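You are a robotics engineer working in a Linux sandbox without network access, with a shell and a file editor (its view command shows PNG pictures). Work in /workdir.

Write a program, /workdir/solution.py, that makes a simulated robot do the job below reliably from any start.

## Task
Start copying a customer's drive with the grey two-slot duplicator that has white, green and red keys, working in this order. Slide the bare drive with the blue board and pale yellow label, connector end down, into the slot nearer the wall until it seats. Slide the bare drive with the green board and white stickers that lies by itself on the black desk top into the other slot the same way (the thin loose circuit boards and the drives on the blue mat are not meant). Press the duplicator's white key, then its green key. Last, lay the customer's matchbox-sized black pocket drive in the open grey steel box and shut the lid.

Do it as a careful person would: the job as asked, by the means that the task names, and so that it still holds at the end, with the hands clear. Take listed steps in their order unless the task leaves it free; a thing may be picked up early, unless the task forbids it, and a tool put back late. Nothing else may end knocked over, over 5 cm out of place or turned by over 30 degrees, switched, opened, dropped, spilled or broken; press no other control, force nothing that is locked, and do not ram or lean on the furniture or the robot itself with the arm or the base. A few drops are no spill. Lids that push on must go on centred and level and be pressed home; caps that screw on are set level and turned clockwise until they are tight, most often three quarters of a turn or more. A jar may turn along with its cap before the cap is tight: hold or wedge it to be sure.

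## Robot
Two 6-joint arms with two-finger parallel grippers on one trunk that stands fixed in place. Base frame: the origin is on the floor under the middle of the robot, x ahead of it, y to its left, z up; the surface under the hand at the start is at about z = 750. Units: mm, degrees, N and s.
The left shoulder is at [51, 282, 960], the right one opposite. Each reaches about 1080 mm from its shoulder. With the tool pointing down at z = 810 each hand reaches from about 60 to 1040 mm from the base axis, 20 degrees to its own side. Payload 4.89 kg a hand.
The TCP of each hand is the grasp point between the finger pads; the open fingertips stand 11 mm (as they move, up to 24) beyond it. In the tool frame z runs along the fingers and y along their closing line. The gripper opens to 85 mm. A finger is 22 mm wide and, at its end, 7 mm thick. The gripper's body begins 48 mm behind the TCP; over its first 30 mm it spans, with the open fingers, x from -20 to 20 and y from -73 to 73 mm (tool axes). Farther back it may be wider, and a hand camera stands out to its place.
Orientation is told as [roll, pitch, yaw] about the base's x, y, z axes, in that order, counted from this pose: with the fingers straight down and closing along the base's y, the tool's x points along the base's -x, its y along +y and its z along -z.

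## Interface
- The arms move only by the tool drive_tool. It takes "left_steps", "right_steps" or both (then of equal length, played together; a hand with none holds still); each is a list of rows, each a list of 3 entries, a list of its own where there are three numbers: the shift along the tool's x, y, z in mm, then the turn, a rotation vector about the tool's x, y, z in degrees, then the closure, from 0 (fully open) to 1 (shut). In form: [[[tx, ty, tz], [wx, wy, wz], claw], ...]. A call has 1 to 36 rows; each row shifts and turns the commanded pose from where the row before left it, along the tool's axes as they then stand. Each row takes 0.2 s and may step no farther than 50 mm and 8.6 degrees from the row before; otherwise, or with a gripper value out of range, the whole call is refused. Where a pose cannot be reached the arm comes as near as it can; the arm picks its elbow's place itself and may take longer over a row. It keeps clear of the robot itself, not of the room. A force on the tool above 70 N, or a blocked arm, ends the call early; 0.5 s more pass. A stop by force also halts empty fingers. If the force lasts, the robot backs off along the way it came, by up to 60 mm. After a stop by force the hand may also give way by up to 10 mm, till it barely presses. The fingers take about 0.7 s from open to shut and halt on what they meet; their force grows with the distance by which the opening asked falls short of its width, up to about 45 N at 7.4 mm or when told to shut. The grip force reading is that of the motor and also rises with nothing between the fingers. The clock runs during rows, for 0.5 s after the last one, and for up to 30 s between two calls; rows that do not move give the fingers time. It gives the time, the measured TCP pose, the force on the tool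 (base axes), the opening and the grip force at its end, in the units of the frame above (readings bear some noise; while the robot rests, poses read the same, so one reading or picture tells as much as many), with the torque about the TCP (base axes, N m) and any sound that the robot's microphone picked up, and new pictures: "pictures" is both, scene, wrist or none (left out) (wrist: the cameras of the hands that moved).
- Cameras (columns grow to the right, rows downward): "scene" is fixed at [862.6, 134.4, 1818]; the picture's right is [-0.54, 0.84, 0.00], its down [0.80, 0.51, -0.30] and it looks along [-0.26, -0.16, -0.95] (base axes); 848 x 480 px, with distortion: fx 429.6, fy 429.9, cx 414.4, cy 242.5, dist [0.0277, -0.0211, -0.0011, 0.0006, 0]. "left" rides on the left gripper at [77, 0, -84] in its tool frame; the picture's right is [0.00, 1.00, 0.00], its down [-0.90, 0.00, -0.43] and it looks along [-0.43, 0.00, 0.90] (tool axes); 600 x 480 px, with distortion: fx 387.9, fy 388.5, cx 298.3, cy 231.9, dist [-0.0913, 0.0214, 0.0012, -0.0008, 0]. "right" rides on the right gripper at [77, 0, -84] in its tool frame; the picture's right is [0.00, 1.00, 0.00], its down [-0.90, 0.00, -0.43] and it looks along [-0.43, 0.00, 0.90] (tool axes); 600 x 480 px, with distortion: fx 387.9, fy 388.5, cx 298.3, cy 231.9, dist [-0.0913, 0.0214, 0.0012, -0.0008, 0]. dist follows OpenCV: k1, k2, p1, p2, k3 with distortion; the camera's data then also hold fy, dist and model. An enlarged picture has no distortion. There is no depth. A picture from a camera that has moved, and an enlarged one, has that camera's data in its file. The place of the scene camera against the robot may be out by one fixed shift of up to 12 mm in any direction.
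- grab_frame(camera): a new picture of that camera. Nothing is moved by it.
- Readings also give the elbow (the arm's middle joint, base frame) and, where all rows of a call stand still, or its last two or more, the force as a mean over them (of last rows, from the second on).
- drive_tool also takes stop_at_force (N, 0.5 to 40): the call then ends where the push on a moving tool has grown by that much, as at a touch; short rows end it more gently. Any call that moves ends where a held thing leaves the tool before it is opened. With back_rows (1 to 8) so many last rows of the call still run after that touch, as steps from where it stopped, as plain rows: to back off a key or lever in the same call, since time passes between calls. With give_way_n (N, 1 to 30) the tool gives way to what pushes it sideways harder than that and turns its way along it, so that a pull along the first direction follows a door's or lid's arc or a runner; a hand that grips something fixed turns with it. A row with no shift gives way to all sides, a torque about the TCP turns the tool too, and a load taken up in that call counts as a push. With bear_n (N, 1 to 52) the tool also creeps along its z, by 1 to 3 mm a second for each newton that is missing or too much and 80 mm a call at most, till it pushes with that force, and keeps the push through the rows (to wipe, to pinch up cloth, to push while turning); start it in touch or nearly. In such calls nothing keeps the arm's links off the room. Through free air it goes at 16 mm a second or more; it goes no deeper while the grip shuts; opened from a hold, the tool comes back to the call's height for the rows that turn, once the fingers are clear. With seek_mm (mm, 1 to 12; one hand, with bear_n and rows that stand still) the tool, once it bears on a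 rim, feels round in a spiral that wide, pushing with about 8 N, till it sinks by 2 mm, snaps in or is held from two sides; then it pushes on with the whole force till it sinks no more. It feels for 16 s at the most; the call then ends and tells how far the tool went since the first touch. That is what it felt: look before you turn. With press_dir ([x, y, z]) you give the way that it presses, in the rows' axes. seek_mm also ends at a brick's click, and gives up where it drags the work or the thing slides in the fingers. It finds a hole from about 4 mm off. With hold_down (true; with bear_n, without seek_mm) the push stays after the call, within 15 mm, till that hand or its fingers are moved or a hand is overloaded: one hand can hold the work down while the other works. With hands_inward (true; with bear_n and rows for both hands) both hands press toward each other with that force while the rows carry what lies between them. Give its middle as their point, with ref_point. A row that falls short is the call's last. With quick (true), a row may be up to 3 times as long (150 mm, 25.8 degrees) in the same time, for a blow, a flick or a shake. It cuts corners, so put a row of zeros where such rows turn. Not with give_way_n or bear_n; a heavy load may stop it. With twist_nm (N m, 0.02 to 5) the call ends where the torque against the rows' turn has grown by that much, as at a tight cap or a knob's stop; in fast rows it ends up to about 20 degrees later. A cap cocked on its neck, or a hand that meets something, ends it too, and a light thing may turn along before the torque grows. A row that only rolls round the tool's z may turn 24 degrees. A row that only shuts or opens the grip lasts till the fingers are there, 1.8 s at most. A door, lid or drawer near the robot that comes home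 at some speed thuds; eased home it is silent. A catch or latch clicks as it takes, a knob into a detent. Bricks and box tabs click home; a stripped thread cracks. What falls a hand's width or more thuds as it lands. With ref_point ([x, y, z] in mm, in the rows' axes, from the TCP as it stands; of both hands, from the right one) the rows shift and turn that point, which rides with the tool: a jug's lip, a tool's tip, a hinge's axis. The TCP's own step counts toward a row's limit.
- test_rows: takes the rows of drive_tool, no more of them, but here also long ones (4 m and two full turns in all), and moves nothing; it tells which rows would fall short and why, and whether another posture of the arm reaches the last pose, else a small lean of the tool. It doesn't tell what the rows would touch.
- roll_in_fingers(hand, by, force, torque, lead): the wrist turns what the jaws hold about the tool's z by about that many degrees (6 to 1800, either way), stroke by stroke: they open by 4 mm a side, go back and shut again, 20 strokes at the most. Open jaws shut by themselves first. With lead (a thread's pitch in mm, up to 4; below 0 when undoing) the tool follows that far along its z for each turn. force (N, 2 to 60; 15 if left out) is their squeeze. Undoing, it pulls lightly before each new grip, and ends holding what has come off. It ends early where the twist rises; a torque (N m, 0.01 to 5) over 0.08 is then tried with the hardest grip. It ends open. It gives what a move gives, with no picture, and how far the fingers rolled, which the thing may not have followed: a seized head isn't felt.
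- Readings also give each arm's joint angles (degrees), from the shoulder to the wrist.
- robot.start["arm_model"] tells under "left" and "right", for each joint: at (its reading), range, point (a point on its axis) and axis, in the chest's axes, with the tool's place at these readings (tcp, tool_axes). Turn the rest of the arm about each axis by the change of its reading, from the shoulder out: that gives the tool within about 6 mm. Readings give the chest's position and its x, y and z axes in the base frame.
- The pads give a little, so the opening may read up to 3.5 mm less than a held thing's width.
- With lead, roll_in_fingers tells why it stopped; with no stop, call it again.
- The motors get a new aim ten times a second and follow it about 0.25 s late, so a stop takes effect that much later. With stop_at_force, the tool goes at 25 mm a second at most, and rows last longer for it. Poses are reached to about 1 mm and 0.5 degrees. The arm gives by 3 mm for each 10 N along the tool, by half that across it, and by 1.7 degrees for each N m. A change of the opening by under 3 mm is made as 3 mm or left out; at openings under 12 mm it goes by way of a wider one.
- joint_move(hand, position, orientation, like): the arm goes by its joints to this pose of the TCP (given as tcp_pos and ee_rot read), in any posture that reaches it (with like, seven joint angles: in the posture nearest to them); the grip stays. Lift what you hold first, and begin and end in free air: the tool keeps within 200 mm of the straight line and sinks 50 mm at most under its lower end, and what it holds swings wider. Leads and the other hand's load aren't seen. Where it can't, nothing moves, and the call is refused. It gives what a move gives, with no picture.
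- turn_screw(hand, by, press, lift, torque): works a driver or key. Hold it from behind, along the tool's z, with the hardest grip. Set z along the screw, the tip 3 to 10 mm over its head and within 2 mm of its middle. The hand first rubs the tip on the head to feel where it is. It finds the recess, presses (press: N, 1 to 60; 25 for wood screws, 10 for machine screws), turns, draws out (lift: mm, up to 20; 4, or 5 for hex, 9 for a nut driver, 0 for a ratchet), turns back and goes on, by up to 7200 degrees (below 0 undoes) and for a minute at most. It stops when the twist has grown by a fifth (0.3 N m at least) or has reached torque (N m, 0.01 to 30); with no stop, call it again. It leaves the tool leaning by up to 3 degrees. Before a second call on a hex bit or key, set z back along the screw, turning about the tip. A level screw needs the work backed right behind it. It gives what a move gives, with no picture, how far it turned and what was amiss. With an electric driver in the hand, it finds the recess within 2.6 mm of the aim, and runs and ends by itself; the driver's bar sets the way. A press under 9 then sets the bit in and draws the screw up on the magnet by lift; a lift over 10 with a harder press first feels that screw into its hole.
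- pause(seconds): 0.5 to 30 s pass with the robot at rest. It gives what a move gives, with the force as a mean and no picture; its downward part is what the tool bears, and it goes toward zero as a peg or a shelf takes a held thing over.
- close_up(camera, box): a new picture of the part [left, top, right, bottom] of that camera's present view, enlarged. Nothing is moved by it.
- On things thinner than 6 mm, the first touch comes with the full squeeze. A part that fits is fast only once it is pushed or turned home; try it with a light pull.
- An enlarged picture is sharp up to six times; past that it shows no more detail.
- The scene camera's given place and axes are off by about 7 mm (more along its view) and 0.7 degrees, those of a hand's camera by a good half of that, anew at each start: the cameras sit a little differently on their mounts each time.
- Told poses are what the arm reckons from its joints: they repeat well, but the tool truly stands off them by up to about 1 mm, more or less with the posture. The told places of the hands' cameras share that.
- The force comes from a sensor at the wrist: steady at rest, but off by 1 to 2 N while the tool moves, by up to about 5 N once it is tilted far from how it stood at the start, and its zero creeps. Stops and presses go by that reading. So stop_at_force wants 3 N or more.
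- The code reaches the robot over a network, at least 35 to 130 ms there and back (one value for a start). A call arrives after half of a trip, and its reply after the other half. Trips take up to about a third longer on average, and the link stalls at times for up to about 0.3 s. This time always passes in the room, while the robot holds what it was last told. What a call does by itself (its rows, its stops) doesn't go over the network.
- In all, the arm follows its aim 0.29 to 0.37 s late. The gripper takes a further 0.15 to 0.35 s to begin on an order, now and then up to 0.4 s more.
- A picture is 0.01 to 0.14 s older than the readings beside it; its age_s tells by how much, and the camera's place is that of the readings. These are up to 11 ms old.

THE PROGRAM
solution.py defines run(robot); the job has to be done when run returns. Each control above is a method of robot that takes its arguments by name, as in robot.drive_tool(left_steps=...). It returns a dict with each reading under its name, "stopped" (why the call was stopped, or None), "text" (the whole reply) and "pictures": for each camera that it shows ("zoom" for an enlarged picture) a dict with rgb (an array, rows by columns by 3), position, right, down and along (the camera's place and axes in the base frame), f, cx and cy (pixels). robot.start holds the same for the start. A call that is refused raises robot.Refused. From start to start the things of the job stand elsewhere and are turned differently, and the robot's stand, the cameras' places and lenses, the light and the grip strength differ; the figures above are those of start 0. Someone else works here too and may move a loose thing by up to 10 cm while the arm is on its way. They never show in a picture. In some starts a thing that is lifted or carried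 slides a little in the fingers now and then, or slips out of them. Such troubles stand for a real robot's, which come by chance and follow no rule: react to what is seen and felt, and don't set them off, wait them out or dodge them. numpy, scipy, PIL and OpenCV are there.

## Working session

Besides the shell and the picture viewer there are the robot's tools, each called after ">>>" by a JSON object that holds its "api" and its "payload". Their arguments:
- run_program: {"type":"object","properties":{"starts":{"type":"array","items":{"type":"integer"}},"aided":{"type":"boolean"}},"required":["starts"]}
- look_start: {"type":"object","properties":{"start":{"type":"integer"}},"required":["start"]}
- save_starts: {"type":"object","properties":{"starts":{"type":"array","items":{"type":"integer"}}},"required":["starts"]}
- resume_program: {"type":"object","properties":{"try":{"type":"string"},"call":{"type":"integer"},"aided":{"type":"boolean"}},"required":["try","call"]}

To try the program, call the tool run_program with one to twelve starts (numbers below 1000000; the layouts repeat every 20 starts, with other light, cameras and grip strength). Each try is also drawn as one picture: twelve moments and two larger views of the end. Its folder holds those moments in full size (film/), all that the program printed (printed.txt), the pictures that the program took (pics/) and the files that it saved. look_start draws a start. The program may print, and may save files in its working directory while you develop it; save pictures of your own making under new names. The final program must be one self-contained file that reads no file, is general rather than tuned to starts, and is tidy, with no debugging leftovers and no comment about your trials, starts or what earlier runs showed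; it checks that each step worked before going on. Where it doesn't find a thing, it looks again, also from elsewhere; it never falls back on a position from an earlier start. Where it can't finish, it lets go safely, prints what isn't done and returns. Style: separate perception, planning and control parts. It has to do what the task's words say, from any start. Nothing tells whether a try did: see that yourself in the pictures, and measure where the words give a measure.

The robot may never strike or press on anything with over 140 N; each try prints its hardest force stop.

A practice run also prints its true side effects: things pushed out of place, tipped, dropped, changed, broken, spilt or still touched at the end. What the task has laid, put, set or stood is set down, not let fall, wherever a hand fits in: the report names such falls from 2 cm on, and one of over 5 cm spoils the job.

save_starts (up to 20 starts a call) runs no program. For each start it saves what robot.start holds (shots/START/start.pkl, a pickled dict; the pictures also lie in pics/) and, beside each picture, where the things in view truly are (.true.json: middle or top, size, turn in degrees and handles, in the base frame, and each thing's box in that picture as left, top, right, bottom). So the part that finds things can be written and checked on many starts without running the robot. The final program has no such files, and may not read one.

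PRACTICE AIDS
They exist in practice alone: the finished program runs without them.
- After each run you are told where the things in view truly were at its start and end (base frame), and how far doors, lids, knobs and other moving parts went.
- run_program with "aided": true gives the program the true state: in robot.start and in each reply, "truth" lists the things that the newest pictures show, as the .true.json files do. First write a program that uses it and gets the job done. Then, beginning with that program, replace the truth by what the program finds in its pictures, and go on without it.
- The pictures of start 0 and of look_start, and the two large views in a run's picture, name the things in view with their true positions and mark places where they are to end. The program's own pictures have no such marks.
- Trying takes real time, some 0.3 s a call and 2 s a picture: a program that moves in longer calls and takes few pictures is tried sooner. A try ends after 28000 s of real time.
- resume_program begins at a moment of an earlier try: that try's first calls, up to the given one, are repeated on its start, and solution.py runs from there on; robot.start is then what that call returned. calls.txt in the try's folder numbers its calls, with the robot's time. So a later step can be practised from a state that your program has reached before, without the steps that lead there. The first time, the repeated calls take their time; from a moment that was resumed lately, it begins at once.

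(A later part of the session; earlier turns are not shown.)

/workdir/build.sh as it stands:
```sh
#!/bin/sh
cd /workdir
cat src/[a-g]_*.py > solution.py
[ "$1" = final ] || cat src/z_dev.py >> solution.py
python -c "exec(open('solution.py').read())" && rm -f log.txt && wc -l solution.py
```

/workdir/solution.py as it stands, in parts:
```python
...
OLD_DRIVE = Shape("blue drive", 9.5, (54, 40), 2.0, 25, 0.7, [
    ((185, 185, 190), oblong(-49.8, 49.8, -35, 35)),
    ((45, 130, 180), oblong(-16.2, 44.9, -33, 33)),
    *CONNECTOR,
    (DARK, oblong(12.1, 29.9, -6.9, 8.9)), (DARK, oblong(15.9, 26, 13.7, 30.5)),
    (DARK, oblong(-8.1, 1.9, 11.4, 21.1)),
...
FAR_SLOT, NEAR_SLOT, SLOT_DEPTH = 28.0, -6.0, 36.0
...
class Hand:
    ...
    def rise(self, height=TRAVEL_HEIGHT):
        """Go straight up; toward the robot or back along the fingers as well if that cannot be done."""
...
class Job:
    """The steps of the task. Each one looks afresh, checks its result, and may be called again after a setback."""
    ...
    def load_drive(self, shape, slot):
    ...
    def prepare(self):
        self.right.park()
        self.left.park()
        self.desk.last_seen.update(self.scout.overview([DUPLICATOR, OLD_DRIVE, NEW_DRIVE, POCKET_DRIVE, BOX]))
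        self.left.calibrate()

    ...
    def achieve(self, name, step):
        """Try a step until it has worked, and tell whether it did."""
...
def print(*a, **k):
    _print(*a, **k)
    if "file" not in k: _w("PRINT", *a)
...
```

>>> {"api": "run_program", "payload": {"starts": [311,303,317,331,337], "aided": true}}

```text
start 311: the program ran to its end; ended at 386 s after 207 calls; force stops 0; side effects: none; picture: runs/038_start311/film.png
truly, at the start (base frame, mm): old customer drive middle [850.0, 0.0, 755.0], turned 90.0 degrees; duplicator's source bay top [1029.0, -13.0, 772.0], turned -95.0 degrees; new blank drive middle [690.0, 40.0, 755.0], turned 90.0 degrees; duplicator's target bay top [995.0, -10.0, 772.0], turned -95.0 degrees; duplicator power key middle [970.0, 37.0, 809.0], slid to -0.0 (shut 0.0, open 2.0); duplicator clone key middle [966.0, -7.0, 809.0], slid to -0.0 (shut 0.0, open 2.0); small pocket drive middle [854.0, -190.0, 755.0], turned -90.0 degrees; steel drive box top [336.0, -131.0, 753.0], turned -122.0 degrees; steel box lid middle [411.0, -177.0, 854.0], turned to 110.0 degrees (shut 0.0, open 110.0); folded blue wiping cloth middle [590.0, -185.0, 753.0], its own corners [[503.0, -121.0, 751.0], [503.0, -128.0, 753.0], [507.0, -126.0, 754.0], [511.0, -123.0, 756.0]], 27% lying open; monitor power button middle [807.0, 361.0, 971.0], slid to -0.0 (shut 0.0, open 1.0); kitchen scale middle [625.0, -405.0, 759.0], turned -97.0 degrees; white screw pot middle [750.0, -285.0, 770.0], turned -90.0 degrees; kitchen scale tare button middle [533.0, -449.0, 769.0], slid to -0.0 (shut 0.0, open 2.0); black adapter plug middle [545.0, 194.0, 754.0], turned -160.0 degrees; job card middle [745.0, -100.0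, 750.0], turned -6.0 degrees
truly, at the end (base frame, mm): old customer drive middle [1028.0, -12.0, 822.0], turned -95.0 degrees; duplicator's source bay top [1029.0, -13.0, 772.0], turned -95.0 degrees; new blank drive middle [997.0, -10.0, 822.0], turned -95.0 degrees; duplicator's target bay top [995.0, -10.0, 772.0], turned -95.0 degrees; duplicator power key middle [970.0, 37.0, 809.0], slid to -0.0 (shut 0.0, open 2.0); duplicator clone key middle [966.0, -7.0, 809.0], slid to -0.0 (shut 0.0, open 2.0); steel drive box top [336.0, -131.0, 753.0], turned -122.0 degrees; steel box lid middle [327.0, -125.0, 786.0], turned to -0.0 degrees (shut 0.0, open 110.0); kitchen scale tare button middle [533.0, -449.0, 769.0], slid to -0.0 (shut 0.0, open 2.0); keyboard right arrow key middle [564.0, 478.0, 771.0], slid to -0.0 (shut 0.0, open 3.0); keyboard down arrow key middle [564.0, 497.0, 771.0], slid to -0.0 (shut 0.0, open 3.0); keyboard page down key middle [583.0, 478.0, 772.0], slid to -0.0 (shut 0.0, open 3.0); keyboard left arrow key middle [564.0, 517.0, 771.0], slid to -0.0 (shut 0.0, open 3.0); mouse main button middle [624.0, 396.0, 787.0], slid to -0.0 (shut 0.0, open 1.0); keyboard up arrow key middle [583.0, 497.0, 772.0], slid to -0.0 (shut 0.0, open 3.0); mouse menu button middle [625.0, 372.0, 787.0], slid to -0.0 (shut 0.0, open 1.0)
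truly, parts that move: duplicator power key slides from 0 (shut) to 2 (open) mm: -0 at the start, -0 to 1.6 on the way, -0 at the end; duplicator clone key slides from 0 (shut) to 2 (open) mm: -0 at the start, -0 to 1.6 on the way, -0 at the end; steel box lid turns from 0 (shut) to 110 (open) degrees: 110 at the start, -0 to 110 on the way, -0 at the end; monitor power button slides from 0 (shut) to 1 (open) mm: -0 at the start, -0 to -0 on the way, -0 at the end; kitchen scale tare button slides from 0 (shut) to 2 (open) mm: -0 at the start, -0 to -0 on the way, -0 at the end; keyboard right arrow key slides from 0 (shut) to 3 (open) mm: -0 at the start, -0 to -0 on the way, -0 at the end; keyboard down arrow key slides from 0 (shut) to 3 (open) mm: -0 at the start, -0 to -0 on the way, -0 at the end; keyboard page down key slides from 0 (shut) to 3 (open) mm: -0 at the start, -0 to -0 on the way, -0 at the end
All steps are done.

start 303: the program ran to its end; ended at 412 s after 225 calls; force stops 0; side effects: none; picture: runs/038_start303/film.png
truly, at the start (base frame, mm): old customer drive middle [850.0, 50.0, 755.0], turned 90.0 degrees; duplicator's source bay top [1048.0, 50.0, 772.0], turned -90.0 degrees; new blank drive middle [690.0, 90.0, 755.0], turned 90.0 degrees; duplicator's target bay top [1014.0, 50.0, 772.0], turned -90.0 degrees; duplicator power key middle [985.0, 94.0, 809.0], slid to -0.0 (shut 0.0, open 2.0); duplicator clone key middle [985.0, 50.0, 809.0], slid to -0.0 (shut 0.0, open 2.0); small pocket drive middle [854.0, -140.0, 755.0], turned -90.0 degrees; steel drive box top [355.0, -33.0, 753.0], turned -78.0 degrees; steel box lid middle [441.0, -14.0, 854.0], turned to 110.0 degrees (shut 0.0, open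 110.0); box lock screw middle [455.0, -16.0, 898.0], turned to -0.0 degrees (shut 0.0, open 90.0); kitchen scale middle [625.0, -355.0, 759.0], turned -97.0 degrees; folded blue wiping cloth middle [590.0, -135.0, 753.0], its own corners [[503.0, -71.0, 751.0], [503.0, -78.0, 753.0], [507.0, -76.0, 754.0], [511.0, -73.0, 756.0]], 27% lying open; kitchen scale tare button middle [533.0, -399.0, 769.0], slid to -0.0 (shut 0.0, open 2.0); white screw pot middle [750.0, -235.0, 770.0], turned -90.0 degrees; black adapter plug middle [545.0, 244.0, 754.0], turned -160.0 degrees; monitor power button middle [807.0, 411.0, 971.0], slid to -0.0 (shut 0.0, open 1.0)
truly, at the end (base frame, mm): old customer drive middle [1047.0, 49.0, 822.0], turned -90.0 degrees; new blank drive middle [1016.0, 51.0, 822.0], turned -90.0 degrees; duplicator's target bay top [1014.0, 50.0, 772.0], turned -90.0 degrees; duplicator power key middle [985.0, 94.0, 809.0], slid to -0.0 (shut 0.0, open 2.0); duplicator clone key middle [985.0, 50.0, 809.0], slid to -0.0 (shut 0.0, open 2.0); small pocket drive middle [352.0, -33.0, 757.0], turned -90.0 degrees; steel drive box top [355.0, -33.0, 753.0], turned -78.0 degrees; steel box lid middle [345.0, -35.0, 786.0], turned to -0.0 degrees (shut 0.0, open 110.0); kitchen scale tare button middle [533.0, -399.0, 769.0], slid to -0.0 (shut 0.0, open 2.0); mouse main button middle [624.0, 446.0, 787.0], slid to -0.0 (shut 0.0, open 1.0); mouse menu button middle [625.0, 422.0, 787.0], slid to -0.0 (shut 0.0, open 1.0); keyboard right arrow key middle [564.0, 528.0, 771.0], slid to -0.0 (shut 0.0, open 3.0); black wireless mouse middle [599.0, 432.0, 772.0], turned -86.0 degrees; keyboard down arrow key middle [564.0, 547.0, 771.0], slid to -0.0 (shut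 0.0, open 3.0); keyboard page down key middle [583.0, 528.0, 772.0], slid to -0.0 (shut 0.0, open 3.0); keyboard up arrow key middle [583.0, 547.0, 772.0], slid to -0.0 (shut 0.0, open 3.0)
truly, parts that move: duplicator power key slides from 0 (shut) to 2 (open) mm: -0 at the start, -0 to 1.8 on the way, -0 at the end; duplicator clone key slides from 0 (shut) to 2 (open) mm: -0 at the start, -0 to 1.6 on the way, -0 at the end; steel box lid turns from 0 (shut) to 110 (open) degrees: 110 at the start, -0 to 110 on the way, -0 at the end; box lock screw turns from 0 (shut) to 90 (open) degrees: -0 at the start, -0 to -0 on the way, 0 at the end; kitchen scale tare button slides from 0 (shut) to 2 (open) mm: -0 at the start, -0 to -0 on the way, -0 at the end; monitor power button slides from 0 (shut) to 1 (open) mm: -0 at the start, -0 to -0 on the way, -0 at the end; mouse menu button slides from 0 (shut) to 1 (open) mm: -0 at the start, -0 to -0 on the way, -0 at the end; mouse main button slides from 0 (shut) to 1 (open) mm: -0 at the start, -0 to -0 on the way, -0 at the end
All steps are done.

start 317: the program ran to its end; ended at 436 s after 212 calls; force stops 0; side effects: none; picture: runs/038_start317/film.png
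truly, at the start (base frame, mm): old customer drive middle [850.0, 0.0, 755.0], turned 90.0 degrees; duplicator's source bay top [1034.0, -22.0, 772.0], turned -101.0 degrees; new blank drive middle [690.0, 40.0, 755.0], turned 90.0 degrees; duplicator's target bay top [1000.0, -15.0, 772.0], turned -101.0 degrees; duplicator power key middle [980.0, 34.0, 809.0], slid to -0.0 (shut 0.0, open 2.0); duplicator clone key middle [972.0, -9.0, 809.0], slid to -0.0 (shut 0.0, open 2.0); small pocket drive middle [854.0, -190.0, 755.0], turned -90.0 degrees; steel drive box top [393.0, -34.0, 753.0], turned -132.0 degrees; steel box lid middle [459.0, -93.0, 854.0], turned to 110.0 degrees (shut 0.0, open 110.0); kitchen scale middle [625.0, -405.0, 759.0], turned -97.0 degrees; white screw pot middle [750.0, -285.0, 770.0], turned -90.0 degrees; kitchen scale tare button middle [533.0, -449.0, 769.0], slid to -0.0 (shut 0.0, open 2.0); box lock screw middle [465.0, -105.0, 898.0], turned to -0.0 degrees (shut 0.0, open 90.0); folded blue wiping cloth middle [590.0, -185.0, 753.0], its own corners [[503.0, -121.0, 751.0], [503.0, -128.0, 753.0], [507.0, -126.0, 754.0], [511.0, -123.0, 756.0]], 27% lying open; rubber stamp middle [810.0, -465.0, 788.0], turned -85.0 degrees; steel parts dish middle [875.0, -325.0, 771.0], turned -90.0 degrees
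truly, at the end (base frame, mm): old customer drive middle [1033.0, -22.0, 822.0], turned -101.0 degrees; new blank drive middle [999.0, -15.0, 822.0], turned -101.0 degrees; duplicator power key middle [980.0, 34.0, 809.0], slid to -0.0 (shut 0.0, open 2.0); duplicator clone key middle [972.0, -9.0, 809.0], slid to -0.0 (shut 0.0, open 2.0); steel drive box top [393.0, -34.0, 753.0], turned -132.0 degrees; steel box lid middle [385.0, -27.0, 786.0], turned to -0.0 degrees (shut 0.0, open 110.0); kitchen scale tare button middle [533.0, -449.0, 769.0], slid to -0.0 (shut 0.0, open 2.0); keyboard right arrow key middle [564.0, 478.0, 771.0], slid to -0.0 (shut 0.0, open 3.0); keyboard down arrow key middle [564.0, 497.0, 771.0], slid to -0.0 (shut 0.0, open 3.0); keyboard page down key middle [583.0, 478.0, 772.0], slid to -0.0 (shut 0.0, open 3.0); keyboard left arrow key middle [564.0, 517.0, 771.0], slid to -0.0 (shut 0.0, open 3.0); mouse main button middle [624.0, 396.0, 787.0], slid to -0.0 (shut 0.0, open 1.0); keyboard up arrow key middle [583.0, 497.0, 772.0], slid to -0.0 (shut 0.0, open 3.0); mouse menu button middle [625.0, 372.0, 787.0], slid to -0.0 (shut 0.0, open 1.0); black wireless mouse middle [599.0, 382.0, 772.0], turned -86.0 degrees; keyboard page up key middle [602.0, 478.0, 774.0], slid to -0.0 (shut 0.0, open 3.0)
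truly, parts that move: duplicator power key slides from 0 (shut) to 2 (open) mm: -0 at the start, -0 to 1.9 on the way, -0 at the end; duplicator clone key slides from 0 (shut) to 2 (open) mm: -0 at the start, -0 to 1.7 on the way, -0 at the end; steel box lid turns from 0 (shut) to 110 (open) degrees: 110 at the start, -0 to 110 on the way, -0 at the end; kitchen scale tare button slides from 0 (shut) to 2 (open) mm: -0 at the start, -0 to -0 on the way, -0 at the end; box lock screw turns from 0 (shut) to 90 (open) degrees: -0 at the start, -0 to -0 on the way, 0 at the end; keyboard right arrow key slides from 0 (shut) to 3 (open) mm: -0 at the start, -0 to -0 on the way, -0 at the end; keyboard down arrow key slides from 0 (shut) to 3 (open) mm: -0 at the start, -0 to -0 on the way, -0 at the end; keyboard page down key slides from 0 (shut) to 3 (open) mm: -0 at the start, -0 to -0 on the way, -0 at the end
All steps are done.

start 331: the program ran to its end; ended at 420 s after 237 calls; force stops 0; side effects: none; picture: runs/038_start331/film.png
truly, at the start (base frame, mm): old customer drive middle [850.0, 0.0, 755.0], turned 90.0 degrees; duplicator's source bay top [1029.0, -13.0, 772.0], turned -95.0 degrees; new blank drive middle [690.0, 40.0, 755.0], turned 90.0 degrees; duplicator's target bay top [995.0, -10.0, 772.0], turned -95.0 degrees; duplicator power key middle [970.0, 37.0, 809.0], slid to -0.0 (shut 0.0, open 2.0); duplicator clone key middle [966.0, -7.0, 809.0], slid to -0.0 (shut 0.0, open 2.0); small pocket drive middle [854.0, -190.0, 755.0], turned -90.0 degrees; steel drive box top [336.0, -131.0, 753.0], turned -122.0 degrees; steel box lid middle [411.0, -177.0, 854.0], turned to 110.0 degrees (shut 0.0, open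 110.0); kitchen scale tare button middle [533.0, -449.0, 769.0], slid to -0.0 (shut 0.0, open 2.0); kitchen scale middle [625.0, -405.0, 759.0], turned -97.0 degrees; black adapter plug middle [545.0, 194.0, 754.0], turned -160.0 degrees; black rubber bumper middle [620.0, 130.0, 753.0], turned -60.0 degrees; marker pen middle [525.0, 40.0, 759.0], turned -84.0 degrees; black rubber bumper middle [632.0, 108.0, 753.0], turned 10.0 degrees; free grey cable end middle [677.0, 195.0, 753.0], turned 172.0 degrees
truly, at the end (base frame, mm): old customer drive middle [1029.0, -12.0, 822.0], turned -95.0 degrees; duplicator's source bay top [1029.0, -13.0, 772.0], turned -95.0 degrees; new blank drive middle [994.0, -10.0, 822.0], turned -95.0 degrees; duplicator's target bay top [995.0, -10.0, 772.0], turned -95.0 degrees; duplicator power key middle [970.0, 37.0, 809.0], slid to -0.0 (shut 0.0, open 2.0); duplicator clone key middle [966.0, -7.0, 809.0], slid to -0.0 (shut 0.0, open 2.0); small pocket drive middle [334.0, -128.0, 757.0], turned -90.0 degrees; steel drive box top [336.0, -131.0, 753.0], turned -122.0 degrees; steel box lid middle [327.0, -125.0, 786.0], turned to -0.0 degrees (shut 0.0, open 110.0); kitchen scale tare button middle [533.0, -449.0, 769.0], slid to -0.0 (shut 0.0, open 2.0); keyboard right arrow key middle [564.0, 478.0, 771.0], slid to -0.0 (shut 0.0, open 3.0); keyboard down arrow key middle [564.0, 497.0, 771.0], slid to -0.0 (shut 0.0, open 3.0); keyboard page down key middle [583.0, 478.0, 772.0], slid to -0.0 (shut 0.0, open 3.0); keyboard left arrow key middle [564.0, 517.0, 771.0], slid to -0.0 (shut 0.0, open 3.0); mouse main button middle [624.0, 396.0, 787.0], slid to -0.0 (shut 0.0, open 1.0); keyboard up arrow key middle [583.0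, 497.0, 772.0], slid to -0.0 (shut 0.0, open 3.0)
truly, parts that move: duplicator power key slides from 0 (shut) to 2 (open) mm: -0 at the start, -0 to 1.7 on the way, -0 at the end; duplicator clone key slides from 0 (shut) to 2 (open) mm: -0 at the start, -0 to 1.7 on the way, -0 at the end; steel box lid turns from 0 (shut) to 110 (open) degrees: 110 at the start, -0 to 110 on the way, -0 at the end; kitchen scale tare button slides from 0 (shut) to 2 (open) mm: -0 at the start, -0 to -0 on the way, -0 at the end; keyboard right arrow key slides from 0 (shut) to 3 (open) mm: -0 at the start, -0 to -0 on the way, -0 at the end; keyboard down arrow key slides from 0 (shut) to 3 (open) mm: -0 at the start, -0 to -0 on the way, -0 at the end; keyboard page down key slides from 0 (shut) to 3 (open) mm: -0 at the start, -0 to -0 on the way, -0 at the end; keyboard left arrow key slides from 0 (shut) to 3 (open) mm: -0 at the start, -0 to -0 on the way, -0 at the end
Setback while trying to lay the pocket drive in the box: the pocket drive slipped out of the fingers
All steps are done.

start 337: the program ran to its end; ended at 406 s after 225 calls; force stops 0; side effects: none; picture: runs/038_start337/film.png
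truly, at the start (base frame, mm): old customer drive middle [850.0, 0.0, 755.0], turned 90.0 degrees; duplicator's source bay top [1034.0, -22.0, 772.0], turned -101.0 degrees; new blank drive middle [690.0, 40.0, 755.0], turned 90.0 degrees; duplicator's target bay top [1000.0, -15.0, 772.0], turned -101.0 degrees; duplicator power key middle [980.0, 34.0, 809.0], slid to -0.0 (shut 0.0, open 2.0); duplicator clone key middle [972.0, -9.0, 809.0], slid to -0.0 (shut 0.0, open 2.0); small pocket drive middle [854.0, -190.0, 755.0], turned -90.0 degrees; steel drive box top [393.0, -34.0, 753.0], turned -132.0 degrees; steel box lid middle [459.0, -93.0, 854.0], turned to 110.0 degrees (shut 0.0, open 110.0); kitchen scale middle [625.0, -405.0, 759.0], turned -97.0 degrees; rubber stamp middle [810.0, -465.0, 788.0], turned -85.0 degrees; white screw pot middle [750.0, -285.0, 770.0], turned -90.0 degrees; kitchen scale tare button middle [533.0, -449.0, 769.0], slid to -0.0 (shut 0.0, open 2.0); spare screw middle [750.0, -292.0, 755.0], turned -97.0 degrees; spare screw middle [750.0, -278.0, 755.0], turned -84.0 degrees; steel parts dish middle [875.0, -325.0, 771.0], turned -90.0 degrees
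truly, at the end (base frame, mm): old customer drive middle [1032.0, -21.0, 822.0], turned -101.0 degrees; duplicator's source bay top [1033.0, -22.0, 772.0], turned -101.0 degrees; new blank drive middle [999.0, -15.0, 822.0], turned -101.0 degrees; duplicator's target bay top [1000.0, -15.0, 772.0], turned -101.0 degrees; duplicator power key middle [980.0, 34.0, 809.0], slid to -0.0 (shut 0.0, open 2.0); duplicator clone key middle [972.0, -9.0, 809.0], slid to -0.0 (shut 0.0, open 2.0); steel drive box top [393.0, -34.0, 753.0], turned -132.0 degrees; steel box lid middle [386.0, -27.0, 786.0], turned to -0.0 degrees (shut 0.0, open 110.0); kitchen scale tare button middle [533.0, -449.0, 769.0], slid to -0.0 (shut 0.0, open 2.0); keyboard right arrow key middle [564.0, 478.0, 771.0], slid to -0.0 (shut 0.0, open 3.0); keyboard down arrow key middle [564.0, 497.0, 771.0], slid to -0.0 (shut 0.0, open 3.0); keyboard page down key middle [583.0, 478.0, 772.0], slid to -0.0 (shut 0.0, open 3.0); keyboard left arrow key middle [564.0, 517.0, 771.0], slid to -0.0 (shut 0.0, open 3.0); mouse main button middle [624.0, 396.0, 787.0], slid to -0.0 (shut 0.0, open 1.0); keyboard up arrow key middle [583.0, 497.0, 772.0], slid to -0.0 (shut 0.0, open 3.0); mouse menu button middle [625.0, 372.0, 787.0], slid to -0.0 (shut 0.0, open 1.0)
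truly, parts that move: duplicator power key slides from 0 (shut) to 2 (open) mm: -0 at the start, -0 to 1.6 on the way, -0 at the end; duplicator clone key slides from 0 (shut) to 2 (open) mm: -0 at the start, -0 to 1.6 on the way, -0 at the end; steel box lid turns from 0 (shut) to 110 (open) degrees: 110 at the start, -0 to 110 on the way, -0 at the end; kitchen scale tare button slides from 0 (shut) to 2 (open) mm: -0 at the start, -0 to -0 on the way, -0 at the end; box lock screw turns from 0 (shut) to 90 (open) degrees: -0 at the start, -0 to -0 on the way, 0 at the end; keyboard right arrow key slides from 0 (shut) to 3 (open) mm: -0 at the start, -0 to -0 on the way, -0 at the end; keyboard down arrow key slides from 0 (shut) to 3 (open) mm: -0 at the start, -0 to -0 on the way, -0 at the end; keyboard page down key slides from 0 (shut) to 3 (open) mm: -0 at the start, -0 to -0 on the way, -0 at the end
Setback while trying to seat the blue drive in the far slot: the blue drive is not to be seen where it was
All steps are done.
```

```bash
cd /workdir && sed -n 120,130p runs/037_start303/calls.txt | cut -c1-150; cat > dev/res2.py <<'E'

def _run(robot):
    job = Job(robot)
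    job.left.rise()
    job.prepare()
    job.desk.last_seen.pop(OLD_DRIVE, None)
    job.desk.left_at[OLD_DRIVE] = np.array([891., 50.])
    print(job.achieve("blue", lambda: job.load_drive(OLD_DRIVE, FAR_SLOT)))
E
./build.sh; cat dev/res2.py >> solution.py
```

```text
120 197.5 s drive_tool
121 198.4 s drive_tool
122 201.3 s drive_tool
123 202.9 s drive_tool
124 204.7 s drive_tool
125 206.4 s drive_tool
126 206.5 s test_rows
127 207.9 s drive_tool
128 208.0 s test_rows
129 210.2 s drive_tool
130 211.1 s drive_tool
1818 solution.py
```

>>> {"api": "resume_program", "payload": {"try": "037_start303", "call": 127, "aided": true}}

```text
start 303: the program ran to its end; ended at 961 s after 441 calls; force stops 0; side effects: dead board was pushed out of place; picture: runs/039_start303/film.png
truly, at the start (base frame, mm): old customer drive middle [850.0, 50.0, 755.0], turned 90.0 degrees; duplicator's source bay top [1048.0, 50.0, 772.0], turned -90.0 degrees; new blank drive middle [690.0, 90.0, 755.0], turned 90.0 degrees; duplicator's target bay top [1014.0, 50.0, 772.0], turned -90.0 degrees; duplicator power key middle [985.0, 94.0, 809.0], slid to -0.0 (shut 0.0, open 2.0); duplicator clone key middle [985.0, 50.0, 809.0], slid to -0.0 (shut 0.0, open 2.0); small pocket drive middle [854.0, -140.0, 755.0], turned -90.0 degrees; steel drive box top [355.0, -33.0, 753.0], turned -78.0 degrees; steel box lid middle [441.0, -14.0, 854.0], turned to 110.0 degrees (shut 0.0, open 110.0); box lock screw middle [455.0, -16.0, 898.0], turned to -0.0 degrees (shut 0.0, open 90.0); kitchen scale middle [625.0, -355.0, 759.0], turned -97.0 degrees; folded blue wiping cloth middle [590.0, -135.0, 753.0], its own corners [[503.0, -71.0, 751.0], [503.0, -78.0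, 753.0], [507.0, -76.0, 754.0], [511.0, -73.0, 756.0]], 27% lying open; kitchen scale tare button middle [533.0, -399.0, 769.0], slid to -0.0 (shut 0.0, open 2.0); white screw pot middle [750.0, -235.0, 770.0], turned -90.0 degrees; black adapter plug middle [545.0, 244.0, 754.0], turned -160.0 degrees; monitor power button middle [807.0, 411.0, 971.0], slid to -0.0 (shut 0.0, open 1.0)
truly, at the end (base frame, mm): old customer drive middle [1047.0, 50.0, 822.0], turned -90.0 degrees; duplicator's source bay top [1048.0, 50.0, 772.0], turned -90.0 degrees; new blank drive middle [690.0, 90.0, 755.0], turned 90.0 degrees; duplicator's target bay top [1014.0, 50.0, 772.0], turned -90.0 degrees; duplicator power key middle [985.0, 94.0, 809.0], slid to -0.0 (shut 0.0, open 2.0); duplicator clone key middle [985.0, 50.0, 809.0], slid to -0.0 (shut 0.0, open 2.0); small pocket drive middle [854.0, -140.0, 755.0], turned -90.0 degrees; steel drive box top [355.0, -33.0, 753.0], turned -78.0 degrees; steel box lid middle [441.0, -14.0, 854.0], turned to 110.0 degrees (shut 0.0, open 110.0); duplicator erase key middle [985.0, 6.0, 809.0], slid to -0.0 (shut 0.0, open 2.0); drive duplicator middle [1020.0, 50.0, 779.0], turned -90.0 degrees; stray screw middle [960.0, -55.0, 752.0], turned -15.0 degrees; loose blue drive board middle [861.0, 141.0, 751.0], turned -135.0 degrees; loose green drive board middle [1025.0, -95.0, 751.0], turned -22.0 degrees; spray bottle middle [1040.0, 258.0, 885.0], turned -10.0 degrees; amber tape roll middle [791.0, 183.0, 759.0], turned -96.0 degrees
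truly, parts that move: duplicator power key slides from 0 (shut) to 2 (open) mm: -0 at the start, -0 to -0 on the way, -0 at the end; duplicator clone key slides from 0 (shut) to 2 (open) mm: -0 at the start, -0 to -0 on the way, -0 at the end; steel box lid turns from 0 (shut) to 110 (open) degrees: 110 at the start, 110 to 110 on the way, 110 at the end; box lock screw turns from 0 (shut) to 90 (open) degrees: -0 at the start, -0 to -0 on the way, -0 at the end; kitchen scale tare button slides from 0 (shut) to 2 (open) mm: -0 at the start, -0 to -0 on the way, -0 at the end; monitor power button slides from 0 (shut) to 1 (open) mm: -0 at the start, -0 to -0 on the way, -0 at the end; mouse menu button slides from 0 (shut) to 1 (open) mm: -0 at the start, -0 to -0 on the way, -0 at the end; mouse main button slides from 0 (shut) to 1 (open) mm: -0 at the start, -0 to -0 on the way, -0 at the end
Setback while trying to blue: the left hand has no way to its goal
Setback while trying to blue: the left arm did not get through
Setback while trying to blue: the left hand has no way to its goal
Setback while trying to blue: the left hand has no way to its goal
Setback while trying to blue: the blue drive slipped out of the fingers
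Setback while trying to blue: the blue drive is not to be seen where it was
Setback while trying to blue: the left hand did not touch where it should
True
```

```bash
cd /workdir && cat > dev/lg.sh <<'E'
#!/bin/sh
# condensed log: lg.sh RUN [from] [to]
sed -n "${2:-1},${3:-9999}p" runs/$1*/log.txt | cut -c1-175 | grep -vE "is_hidden|open_to|set_out<(rise|survey|calibrate|inspect_dup|park)|duplicator OK|drive NO like 0.[0-4]|move<grip|move<let_go" | awk '/ test /{n++; if(n>1) next} !/ test /{if(n>1) print "   ..." n " tests"; n=0} /^    p/{if($1==last) next; last=$1} {print}'
E
chmod +x dev/lg.sh; dev/lg.sh 039_ 20
```

```text
     calibrate_mount -> [ 2.1  0.5 -2.3  0.3 -0.2  0.1]
    p13 blue drive OK like 0.71 sup 0.58 shown 1.00 mid [970.2 141.5 785.2] X [-41.3 -39.7  -0. ] Z [-39.7  41.3   0. ] true ([969.0, 141.0, 785.0], -156.0, 90)
    p16 blue drive OK like 0.71 sup 0.56 shown 1.00 mid [970.6 141.4 785.3] X [-41.3 -39.7  -0. ] Z [-39.7  41.3   0.1] true ([969.0, 141.0, 785.0], -156.0, 90)
#50 test row 1, 2 (row 1: joint 3 at its end (1 is at the shoulder); short by 22.0 mm and 3
   ...4 tests
#55 t467 l move<set_out<drag_free n10 [966.9 137.8 907.3] [  0.  -35.1  45.2] F [-0.2  0.7  0. ] gap 8.3 0.1 
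#56 t468 l feel<touch_down<drag n3 [966.5 137.8 894.6] [  0.  -35.1  45.2] F [0.  0.1 0.3] gap 8.3 0.2 
#57 t476 l feel<touch_down<drag n36 [966.1 137.1 859.2] [  0.  -35.1  45.2] F [-0.7  0.1  0.1] gap 8.3 0.1 
#58 t481 l feel<touch_down<drag n22 [965.3 136.3 845.2] [  0.  -35.1  45.2] F [0.2 0.3 0.3] gap 8.3 0.7 STOP in row 18 (left hand): the force on the tool changed
#59 t483 l drag<drag_free<rearrange n6 [967.2 138.2 844.1] [ -0.2 -35.2  45.4] F [-1.2 -0.9  4.4] gap 9.6 17.8 
#60 t485 l drag<drag_free<rearrange n14 [954.1 150.3 844.3] [ -0.2 -35.1  45.2] F [ 0.   0.4 -0.8] gap 8.1 0.0 STOP in row 8 (left hand): the held thing left the tool; 
#61 t488 l drag<drag_free<rearrange n8 [940.9 165.3 827.5] [ -0.3 -35.2  45.2] F [-0.1 -0.3  0.1] gap 8.1 0.1 
#62 t489 l move<drag<drag_free n4 [940.4 165.7 857.1] [ -0.2 -35.1  45.2] F [ 0.3 -0.2 -0.4] gap 8.1 0.1 
PRINT Setback while trying to blue: the left hand has no way to its goal
    p18 drive cover OK like 0.94 sup 0.93 shown 0.92 mid [948.9 157.6 755.4] X [-37.7 -43.1  -0.1] Z [ -0.    0.1 -57.3] true ([948.0, 158.0, 756.0], 140.0, 178)
    p19 drive cover OK like 0.95 sup 0.94 shown 1.00 mid [949.  158.  755.2] X [-37.6 -43.2  -0.1] Z [ -0.1   0.2 -57.3] true ([948.0, 158.0, 756.0], 140.0, 178)
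#80 t522 l move<set_out<drag_free n9 [944.9 155.2 845.7] [  0.1 -34.9  45.1] F [ 0.5 -0.5  0.1] gap 8.3 0.0 
#81 t524 l feel<touch_down<drag n3 [945.7 154.7 834. ] [  0.1 -34.8  45.1] F [-0.1  0.4  0. ] gap 8.3 0.1 
#82 t532 l feel<touch_down<drag n36 [944.6 153.6 798.2] [  0.1 -34.8  45.1] F [-0.4 -0.1 -0.4] gap 8.3 0.0 
#83 t535 l feel<touch_down<drag n22 [944.7 153.6 787.2] [  0.1 -34.8  45.1] F [ 0.2 -0.1  1. ] gap 8.3 0.2 STOP in row 15 (left hand): the force on the tool changed
#84 t537 l drag<drag_free<rearrange n6 [945.9 154.3 787.1] [  0.  -34.9  45.2] F [-1.1 -1.3  4.7] gap 8.1 0.1 
#85 t541 l drag<drag_free<rearrange n14 [909.1 157.1 786.4] [ -0.5 -35.9  45.4] F [ 3.4  0.3 11.8] gap 8.8 0.3 
#86 t542 l move<drag<drag_free n4 [907.3 157.7 808.6] [  0.2 -35.4  45.1] F [ 0.5 -0.4 -0.3] gap 8.3 0.1 
#87 t544 l move<drag<drag_free n4 [909.3 157.2 787.4] [ -0.7 -35.7  45.2] F [-0.7  0.1  1.8] gap 8.3 0.3 
PRINT Setback while trying to blue: the left arm did not get through
    p21 drive cover OK like 0.95 sup 0.91 shown 1.00 mid [913.9 158.8 755. ] X [-39.6 -41.4  -0.1] Z [ -0.1   0.2 -57.3] true ([913.0, 159.0, 756.0], 137.0, 178)
#100 test row 9, 10, 11, 12, 13 (row 9: joint 3 at its end (1 is at the shoulder); short by 
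   ...24 tests
    p22 drive cover OK like 0.95 sup 0.88 shown 1.00 mid [914.6 158.7 754.6] X [-39.4 -41.6  -0.1] Z [ -0.1   0.2 -57.3] true ([913.0, 159.0, 756.0], 137.0, 178)
#129 t582 l move<set_out<drag_free n8 [916.  160.5 847.4] [  0.2 -20.   45.2] F [ 0.  -0.3  0.1] gap 8.3 0.1 
#130 t584 l feel<touch_down<drag n3 [916.8 160.2 834.7] [ -0.3 -20.   44.8] F [ 0.4 -0.6 -0.2] gap 8.3 0.1 
#131 t592 l feel<touch_down<drag n36 [917.4 161.  800.1] [  0.2 -20.   44.6] F [ 0.4 -0.3 -0.1] gap 8.3 0.1 
#132 t596 l feel<touch_down<drag n23 [917.3 160.7 787.7] [  0.2 -20.   44.6] F [0.5 0.2 1. ] gap 8.3 0.0 STOP in row 18 (left hand): the force on the tool changed
#133 t598 l drag<drag_free<rearrange n6 [918.2 161.4 787.5] [  0.1 -20.   44.7] F [-0.4 -1.   5.1] gap 8.3 0.0 
#134 t602 l drag<drag_free<rearrange n15 [897.7 126.8 787.5] [  0.  -20.4  45.2] F [ 1.6  1.7 10.1] gap 8.3 0.2 
#135 t603 l move<drag<drag_free n4 [896.5 125.8 811.9] [  0.  -20.4  45.2] F [-0.1 -0.4 -0.2] gap 8.3 0.0 
PRINT Setback while trying to blue: the left hand has no way to its goal
    p24 drive cover OK like 0.94 sup 0.90 shown 0.94 mid [894.5 124.6 755.3] X [-39.8 -41.2  -0.1] Z [ -0.    0.1 -57.3] true ([894.0, 125.0, 756.0], 137.0, 178)
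#148 test row 10, 11, 12, 13 (row 10: joint 3 at its end (1 is at the shoulder); short by 13
   ...24 tests
    p25 drive cover OK like 0.95 sup 0.88 shown 1.00 mid [894.9 125.  754.8] X [-39.5 -41.5  -0.1] Z [ -0.1   0.2 -57.3] true ([894.0, 125.0, 756.0], 137.0, 178)
#177 t640 l move<set_out<drag_free n6 [897.3 124.6 847.7] [  0.2 -20.    0. ] F [-0.3 -0.5  0.1] gap 8.8 0.1 
#178 t642 l feel<touch_down<drag n3 [896.6 125.4 834. ] [  0.2 -20.    0. ] F [ 0.8 -0.1  0.2] gap 8.8 0.1 
#179 t650 l feel<touch_down<drag n36 [896.7 125.4 800. ] [  0.2 -20.    0. ] F [ 0.3 -0.3  1.2] gap 8.8 0.0 
#180 t654 l feel<touch_down<drag n22 [897.6 124.7 787.3] [  0.2 -20.    0. ] F [0.8 0.  1.4] gap 8.8 0.1 STOP in row 18 (left hand): the force on the tool changed
#181 t656 l drag<drag_free<rearrange n6 [898.  124.7 787.2] [  0.3 -20.1   0. ] F [-0.9  0.2  5.1] gap 8.8 0.1 
#182 t659 l drag<drag_free<rearrange n14 [879.3  90.7 787.7] [ -0.2 -20.1  -0.3] F [2.1 2.  6.9] gap 9.1 0.5 
#183 t661 l move<drag<drag_free n4 [878.8  90.6 812. ] [ -0.5 -19.8  -0.2] F [-0.1  0.   0.3] gap 8.8 0.0 
PRINT Setback while trying to blue: the left hand has no way to its goal
    p27 drive cover OK like 0.94 sup 0.88 shown 0.93 mid [876.7  90.5 754.9] X [-39.8 -41.3  -0. ] Z [ -0.1   0.1 -57.3] true ([876.0, 90.0, 756.0], 137.0, 178)
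#197 t685 l move<set_out<take n18 [893.1 108.1 821.1] [  -2.2    0.2 -133.3] F [ 0.1 -0.8  0.3] gap 81.1 0.0 
    p28 drive cover OK like 0.94 sup 0.79 shown 1.00 mid [875.2  90.3 756.4] X [-38.6 -42.3  -0. ] Z [ -0.    0.1 -57.3] true ([876.0, 90.0, 756.0], 137.0, 178)
     blue drive Grip(tilt=0, roll=0, from_back=True)
#199 t692 l feel<grip<_grip n24 [877.2  90.6 771.9] [  -2.7    1.2 -133.8] F [ 0.1 -0.2  1. ] gap 80.9 0.0 
#200 t694 l grip<_grip<take n5 [877.2  90.6 772. ] [  -2.7    1.2 -133.8] F [ 0.3 -0.8  0.8] gap 69.7 37.8 
#201 t695 l move<take<rearrange n2 [876.8  90.9 783.5] [  -2.7    1.2 -133.8] F [-0.3 -0.7 -1.7] gap 69.7 37.1 
#203 t698 l move<set_out<swing_drive n25 [850.1  76.8 795.9] [ -1.7   0.8 -87. ] F [-0.2 -0.8 -0.2] gap 60.1 0.0 STOP in row 10 (left hand): the held thing left the tool;
#204 t700 l give_up_load<move<set_out n4 [850.1  76.8 795.9] [ -1.8   0.8 -87.1] F [-0.3 -0.6 -0.2] gap 60.1 0.0 
PRINT Setback while trying to blue: the blue drive slipped out of the fingers
    p30 drive cover OK like 0.92 sup 0.72 shown 1.00 mid [838.2  86.5 756.4] X [  1.4 -57.3   0. ] Z [  0.    0.  -57.3] true ([839.0, 86.0, 756.0], -179.0, 178)
#220 t730 l move<set_out<take n14 [835.2 110.  820.3] [  1.5   1.8 -88.3] F [-0.3 -0.8 -0.2] gap 80.9 0.1 
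    p31 drive cover OK like 0.92 sup 0.78 shown 1.00 mid [839.5  84.9 754.4] X [  0.9 -57.3  -0.1] Z [  0.    0.1 -57.3] true ([839.0, 86.0, 756.0], -179.0, 178)
     blue drive Grip(tilt=0, roll=0, from_back=True)
#222 t737 l feel<grip<_grip n24 [838.   86.8 770.9] [  1.2   2.1 -88.8] F [ 0.1 -1.1  0.3] gap 80.9 0.1 
#223 t739 l grip<_grip<take n5 [838.   86.7 771.1] [  1.2   2.1 -88.8] F [ 0.1 -1.1  0.7] gap 69.7 36.8 
#224 t740 l move<take<rearrange n2 [838.1  86.9 783.2] [  1.2   2.1 -88.8] F [ 0.1 -0.6 -1.4] gap 69.7 37.4 
#226 t745 l move<set_out<swing_drive n19 [855.6  49.  793.1] [ 0.3 -0.1  0.1] F [-0.4 -0.8 -0.6] gap 69.7 37.9 
    p32 drive cover OK like 0.80 sup 0.99 shown 0.86 mid [856.6  49.1 778.9] X [57.3  0.1  0.6] Z [  0.6  -0.2 -57.3] true ([857.0, 49.0, 778.0], -90.0, 179)
     slid [ 1.1  0.3  1.3 -0.4  0.7  0.1]
#228 t748 l feel<touch_down<set_down n2 [853.9  49.  783.5] [0.6 0.2 0. ] F [-0.4 -0.6 -0.6] gap 69.7 37.8 
#229 t752 l feel<touch_down<set_down n25 [853.9  49.8 769.4] [0.3 0.7 0. ] F [ 0.6 -0.8  0.4] gap 69.7 38.3 STOP in row 18 (left hand): the force on the tool changed
#236 test row 8, 9, 10, 11, 12, 13, 14 (row 8: joint 6 at its end (1 is at the shoulder); sh
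   ...4 tests
#241 t767 l move<set_out<take n25 [806.4  48.8 871.8] [ -0.5  44.9 179.8] F [-1.1  0.6  0. ] gap 81.1 0.0 
    p33 drive cover OK like 0.93 sup 0.76 shown 1.00 mid [854.9  50.1 755.2] X [57.3  0.1 -0.1] Z [ -0.1   0.  -57.3] true ([855.0, 50.0, 755.0], -90.0, 180)
#243 t770 l move<take<rearrange n2 [830.7  50.1 799.9] [   0.3   45.  -179.9] F [-0.7  1.   0.2] gap 81.1 0.0 
    p34 drive cover OK like 0.86 sup 0.95 shown 1.00 mid [854.9  50.2 754.9] X [57.3  0.1 -0. ] Z [ -0.    0.  -57.3] true ([855.0, 50.0, 755.0], -90.0, 180)
     blue drive Grip(tilt=45, roll=180, from_back=True)
#245 t773 l feel<touch_down<grip n6 [842.3  50.4 774.7] [   0.3   44.9 -179.8] F [-1.   0.8  0. ] gap 80.9 0.0 
#246 t776 l feel<touch_down<grip n18 [842.1  49.8 766.4] [   0.    45.1 -180. ] F [-0.4  0.4  1. ] gap 81.1 0.2 STOP in row 13 (left hand): the force on the tool changed
#249 t780 l grip<_grip<take n5 [840.4  49.9 770.8] [ -0.5  44.7 179.7] F [-0.4  0.7 -0.2] gap 69.7 36.6 
#250 t782 l move<take<rearrange n2 [840.3  50.1 781.9] [ -0.5  44.6 179.6] F [ 0.1  0.7 -1.8] gap 69.7 36.6 
#252 t790 l move<set_out<swing_drive n36 [837.   51.7 839.7] [  0.9 -42.5  -5.5] F [-0.5  1.5 -1.2] gap 69.7 37.0 
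#253 t791 l move<set_out<swing_drive n1 [838.4  49.7 839.9] [  0.  -45.5  -0.2] F [-0.9  1.  -1. ] gap 69.7 37.4 
    p35 drive cover OK like 0.80 sup 0.86 shown 0.91 mid [855.6  49.7 826.2] X [  0.5  -0.  -57.3] Z [57.3  0.3  0.5] true ([855.0, 50.0, 826.0], 90.0, 90)
     slid [-0.9  0.1  1.2 -0.2 -0.3 -0. ]
#255 t793 l feel<touch_down<set_down n3 [838.5  49.7 828.5] [ -0.4 -45.1   0.1] F [-1.2  1.1 -1. ] gap 69.7 37.1 
#256 t798 l feel<touch_down<set_down n26 [839.   49.6 814.2] [  0.  -45.2  -0.7] F [-0.1  0.9  0.6] gap 69.7 36.7 STOP in row 18 (left hand): the force on the tool changed
#262 test row 3, 4, 5, 6, 7, 8, 9, 10, 11, 12, 13, 14, 15, 16 (row 3: joint 3 at its end (1 
   ...28 tests
#292 t816 l move<set_out<take n26 [881.7  49.8 893. ] [  -0.2    0.1 -179.8] F [ 0.2  0.1 -0.6] gap 80.9 0.1 
PRINT Setback while trying to blue: the blue drive is not to be seen where it was
#294 test row 1 (row 1: joint 3 at its end (1 is at the shoulder); short by 72.0 mm and 0.0 
   ...2 tests
    p38 drive cover OK like 0.71 sup 0.62 shown 1.00 mid [817.4  44.5 839.3] X [-54.   -9.5  16.7] Z [-18.    7.4 -53.9] true ([855.0, 49.0, 800.0], 90.0, 90)
#308 test row 2, 3, 4, 5, 6, 7 (row 2: joint 3 at its end (1 is at the shoulder); short by 1
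   ...72 tests
    p39 drive cover OK like 0.70 sup 0.52 shown 1.00 mid [880.1  41.8 747.6] X [-56.9   5.3  -4. ] Z [  3.4  -6.7 -56.8] true ([855.0, 49.0, 800.0], 90.0, 90)
#385 t867 l move<set_out<drag_free n7 [878.9  41.  843.5] [-0.2  0.4  0.1] F [-0.2 -0.8  0.3] gap 7.3 0.0 
#386 t868 l feel<touch_down<drag n3 [881.   41.5 832.1] [0.2 0.  0.2] F [-0.1 -0.3  0.5] gap 7.3 0.1 
#387 t876 l feel<touch_down<drag n36 [880.8  41.2 796.5] [0.2 0.  0.2] F [0.  0.6 0.3] gap 7.3 0.1 
#388 t882 l feel<touch_down<drag n22 [881.   41.  774.2] [0.2 0.  0.2] F [ 0.4 -0.3  0.7] gap 7.3 0.0 
PRINT Setback while trying to blue: the left hand did not touch where it should
#389 test row 1 (row 1: joint 3 at its end (1 is at the shoulder); short by 78.0 mm and 0.0 
   ...2 tests
    p41 blue drive OK like 0.92 sup 0.90 shown 1.00 err [-0.2 -0.1 -0.3  0.   0.  -0.3]
#402 test row 4, 5, 6, 7, 8 (row 4: joint 6 at its end (1 is at the shoulder); short by 10.0
   ...5 tests
#408 t904 l move<set_out<take n25 [770.4  49.4 875.2] [   0.3   35.2 -180. ] F [-1.2  1.3  0.7] gap 80.9 0.2 
    p42 blue drive OK like 0.90 sup 0.95 shown 1.00 err [ 0.   0.1 -0.1 -0.   0.  -0.2]
#410 t907 l move<take<fetch_drive n2 [784.   50.  800.6] [ -0.1  34.9 179.8] F [-1.2  0.6  0.3] gap 80.9 0.2 
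    p43 blue drive OK like 0.76 sup 0.93 shown 1.00 err [-0.2 -0.1 -0.5  0.  -0.1 -0.2]
     blue drive Grip(tilt=35, roll=180, from_back=False)
#412 t910 l feel<touch_down<grip n6 [788.3  50.1 775.1] [  0.   34.9 179.8] F [-0.8  0.8  0.4] gap 80.9 0.1 
#413 t913 l feel<touch_down<grip n19 [788.2  50.3 766.6] [  0.   34.9 179.8] F [-0.6  1.3  1.8] gap 80.9 0.0 STOP in row 13 (left hand): the force on the tool changed
#416 t918 l grip<_grip<take n5 [786.1  50.3 771.1] [  0.   35.4 179.8] F [-0.6  0.7  1. ] gap 69.7 38.7 
#417 t919 l move<take<fetch_drive n2 [786.6  50.1 782.6] [ -0.1  35.3 179.8] F [-0.3  0.9 -0.7] gap 69.7 37.6 
#418 test row 2, 3, 4, 5, 6, 7, 8, 9, 10 (row 2: joint 6 at its end (1 is at the shoulder); 
#420 t927 l move<set_out<swing_drive n36 [840.   48.9 827.4] [ 0.2  1.2 -4.9] F [-1.   0.2  0. ] gap 69.7 37.7 
#421 t928 l move<set_out<swing_drive n1 [843.3  49.9 827.6] [-0.1  0.3  0.1] F [-0.4 -0.5 -0.9] gap 69.7 38.5 
    p44 blue drive OK like 0.74 sup 0.89 shown 0.95 mid [845.2  49.8 803.4] X [-42.2  -0.1 -38.8] Z [-38.8  -0.2  42.2] true ([845.0, 50.0, 803.0], -90.0, 43)
     slid [ 1.   0.3 -4.4 -0.2  7.5 -0. ]
#423 t933 l move<fetch_drive<load_drive n14 [1029.9   49.3  888.2] [ -0.1 -47.3   0.1] F [-1.4  1.2 -1.4] gap 69.7 37.8 
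    p45 blue drive OK like 0.77 sup 0.82 shown 0.96 mid [1049.7   49.4  873.7] X [  0.5  -0.1 -57.3] Z [-57.3  -0.1  -0.5] true ([1049.0, 49.0, 873.0], -90.0, 90)
     slid [ 0.1 -0.  -0.8 -0.   0.5  0.1]
#425 t936 l move<enter_slot<load_drive n1 [1028.7   49.3  879.2] [  0.1 -46.6   0. ] F [-0.5  0.9 -1.2] gap 69.7 37.8 
#426 t936 l move<enter_slot<load_drive n1 [1028.3   50.3  876.5] [ -0.2 -46.5  -0.4] F [-1.1  1.  -0.9] gap 69.7 37.5 
#427 t938 l feel<enter_slot<load_drive n14 [1028.3   50.1  873. ] [  0.  -46.9  -0.1] F [-0.9  1.4  1.4] gap 69.7 37.3 STOP in row 8 (left hand): the force on the tool changed
#428 t940 l move<enter_slot<load_drive n4 [1029.2   51.   884.8] [  0.1 -46.8  -0.2] F [-1.2  0.3 -1.7] gap 69.7 37.7 
    p46 blue drive OK like 0.77 sup 0.83 shown 0.96 mid [1048.6   50.9  870.4] X [ -0.    0.1 -57.3] Z [-57.3  -0.    0. ] true ([1048.0, 51.0, 870.0], -90.0, 90)
     slid [-0.3  0.1  0.3  0.  -0.2  0. ]
#430 t942 l move<enter_slot<load_drive n1 [1028.6   50.1  879.2] [  0.1 -46.8  -0.2] F [-0.6  1.3 -0.9] gap 69.7 37.6 
#431 t943 l move<enter_slot<load_drive n1 [1029.1   49.5  876.9] [  0.1 -46.8  -0.2] F [-1.7  1.3 -1.5] gap 69.7 38.0 
#432 t947 l feel<enter_slot<load_drive n15 [1028.7   49.5  862.7] [  0.1 -46.8  -0.2] F [-0.6  1.4 -0.7] gap 69.7 37.1 
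#433 t950 l feel<push_home<load_drive n11 [1028.8   49.8  843.3] [  0.1 -46.8  -0.2] F [-0.8  0.8 -0.5] gap 69.7 37.9 
#434 t954 l feel<push_home<load_drive n25 [1029.3   49.7  837.1] [ -0.1 -46.9   0. ] F [-0.9  1.3  1. ] gap 69.7 38.4 STOP in row 17 (left hand): the force on the tool changed
    p47 blue drive NO like 0.67 sup 0.29 shown 0.64 mid [1017.6   54.4  837.6] X [  3.4  -0.2 -57.2] Z [-57.2  -0.5  -3.4] true ([1047.0, 50.0, 822.0], -90.0, 90)
PRINT True
```

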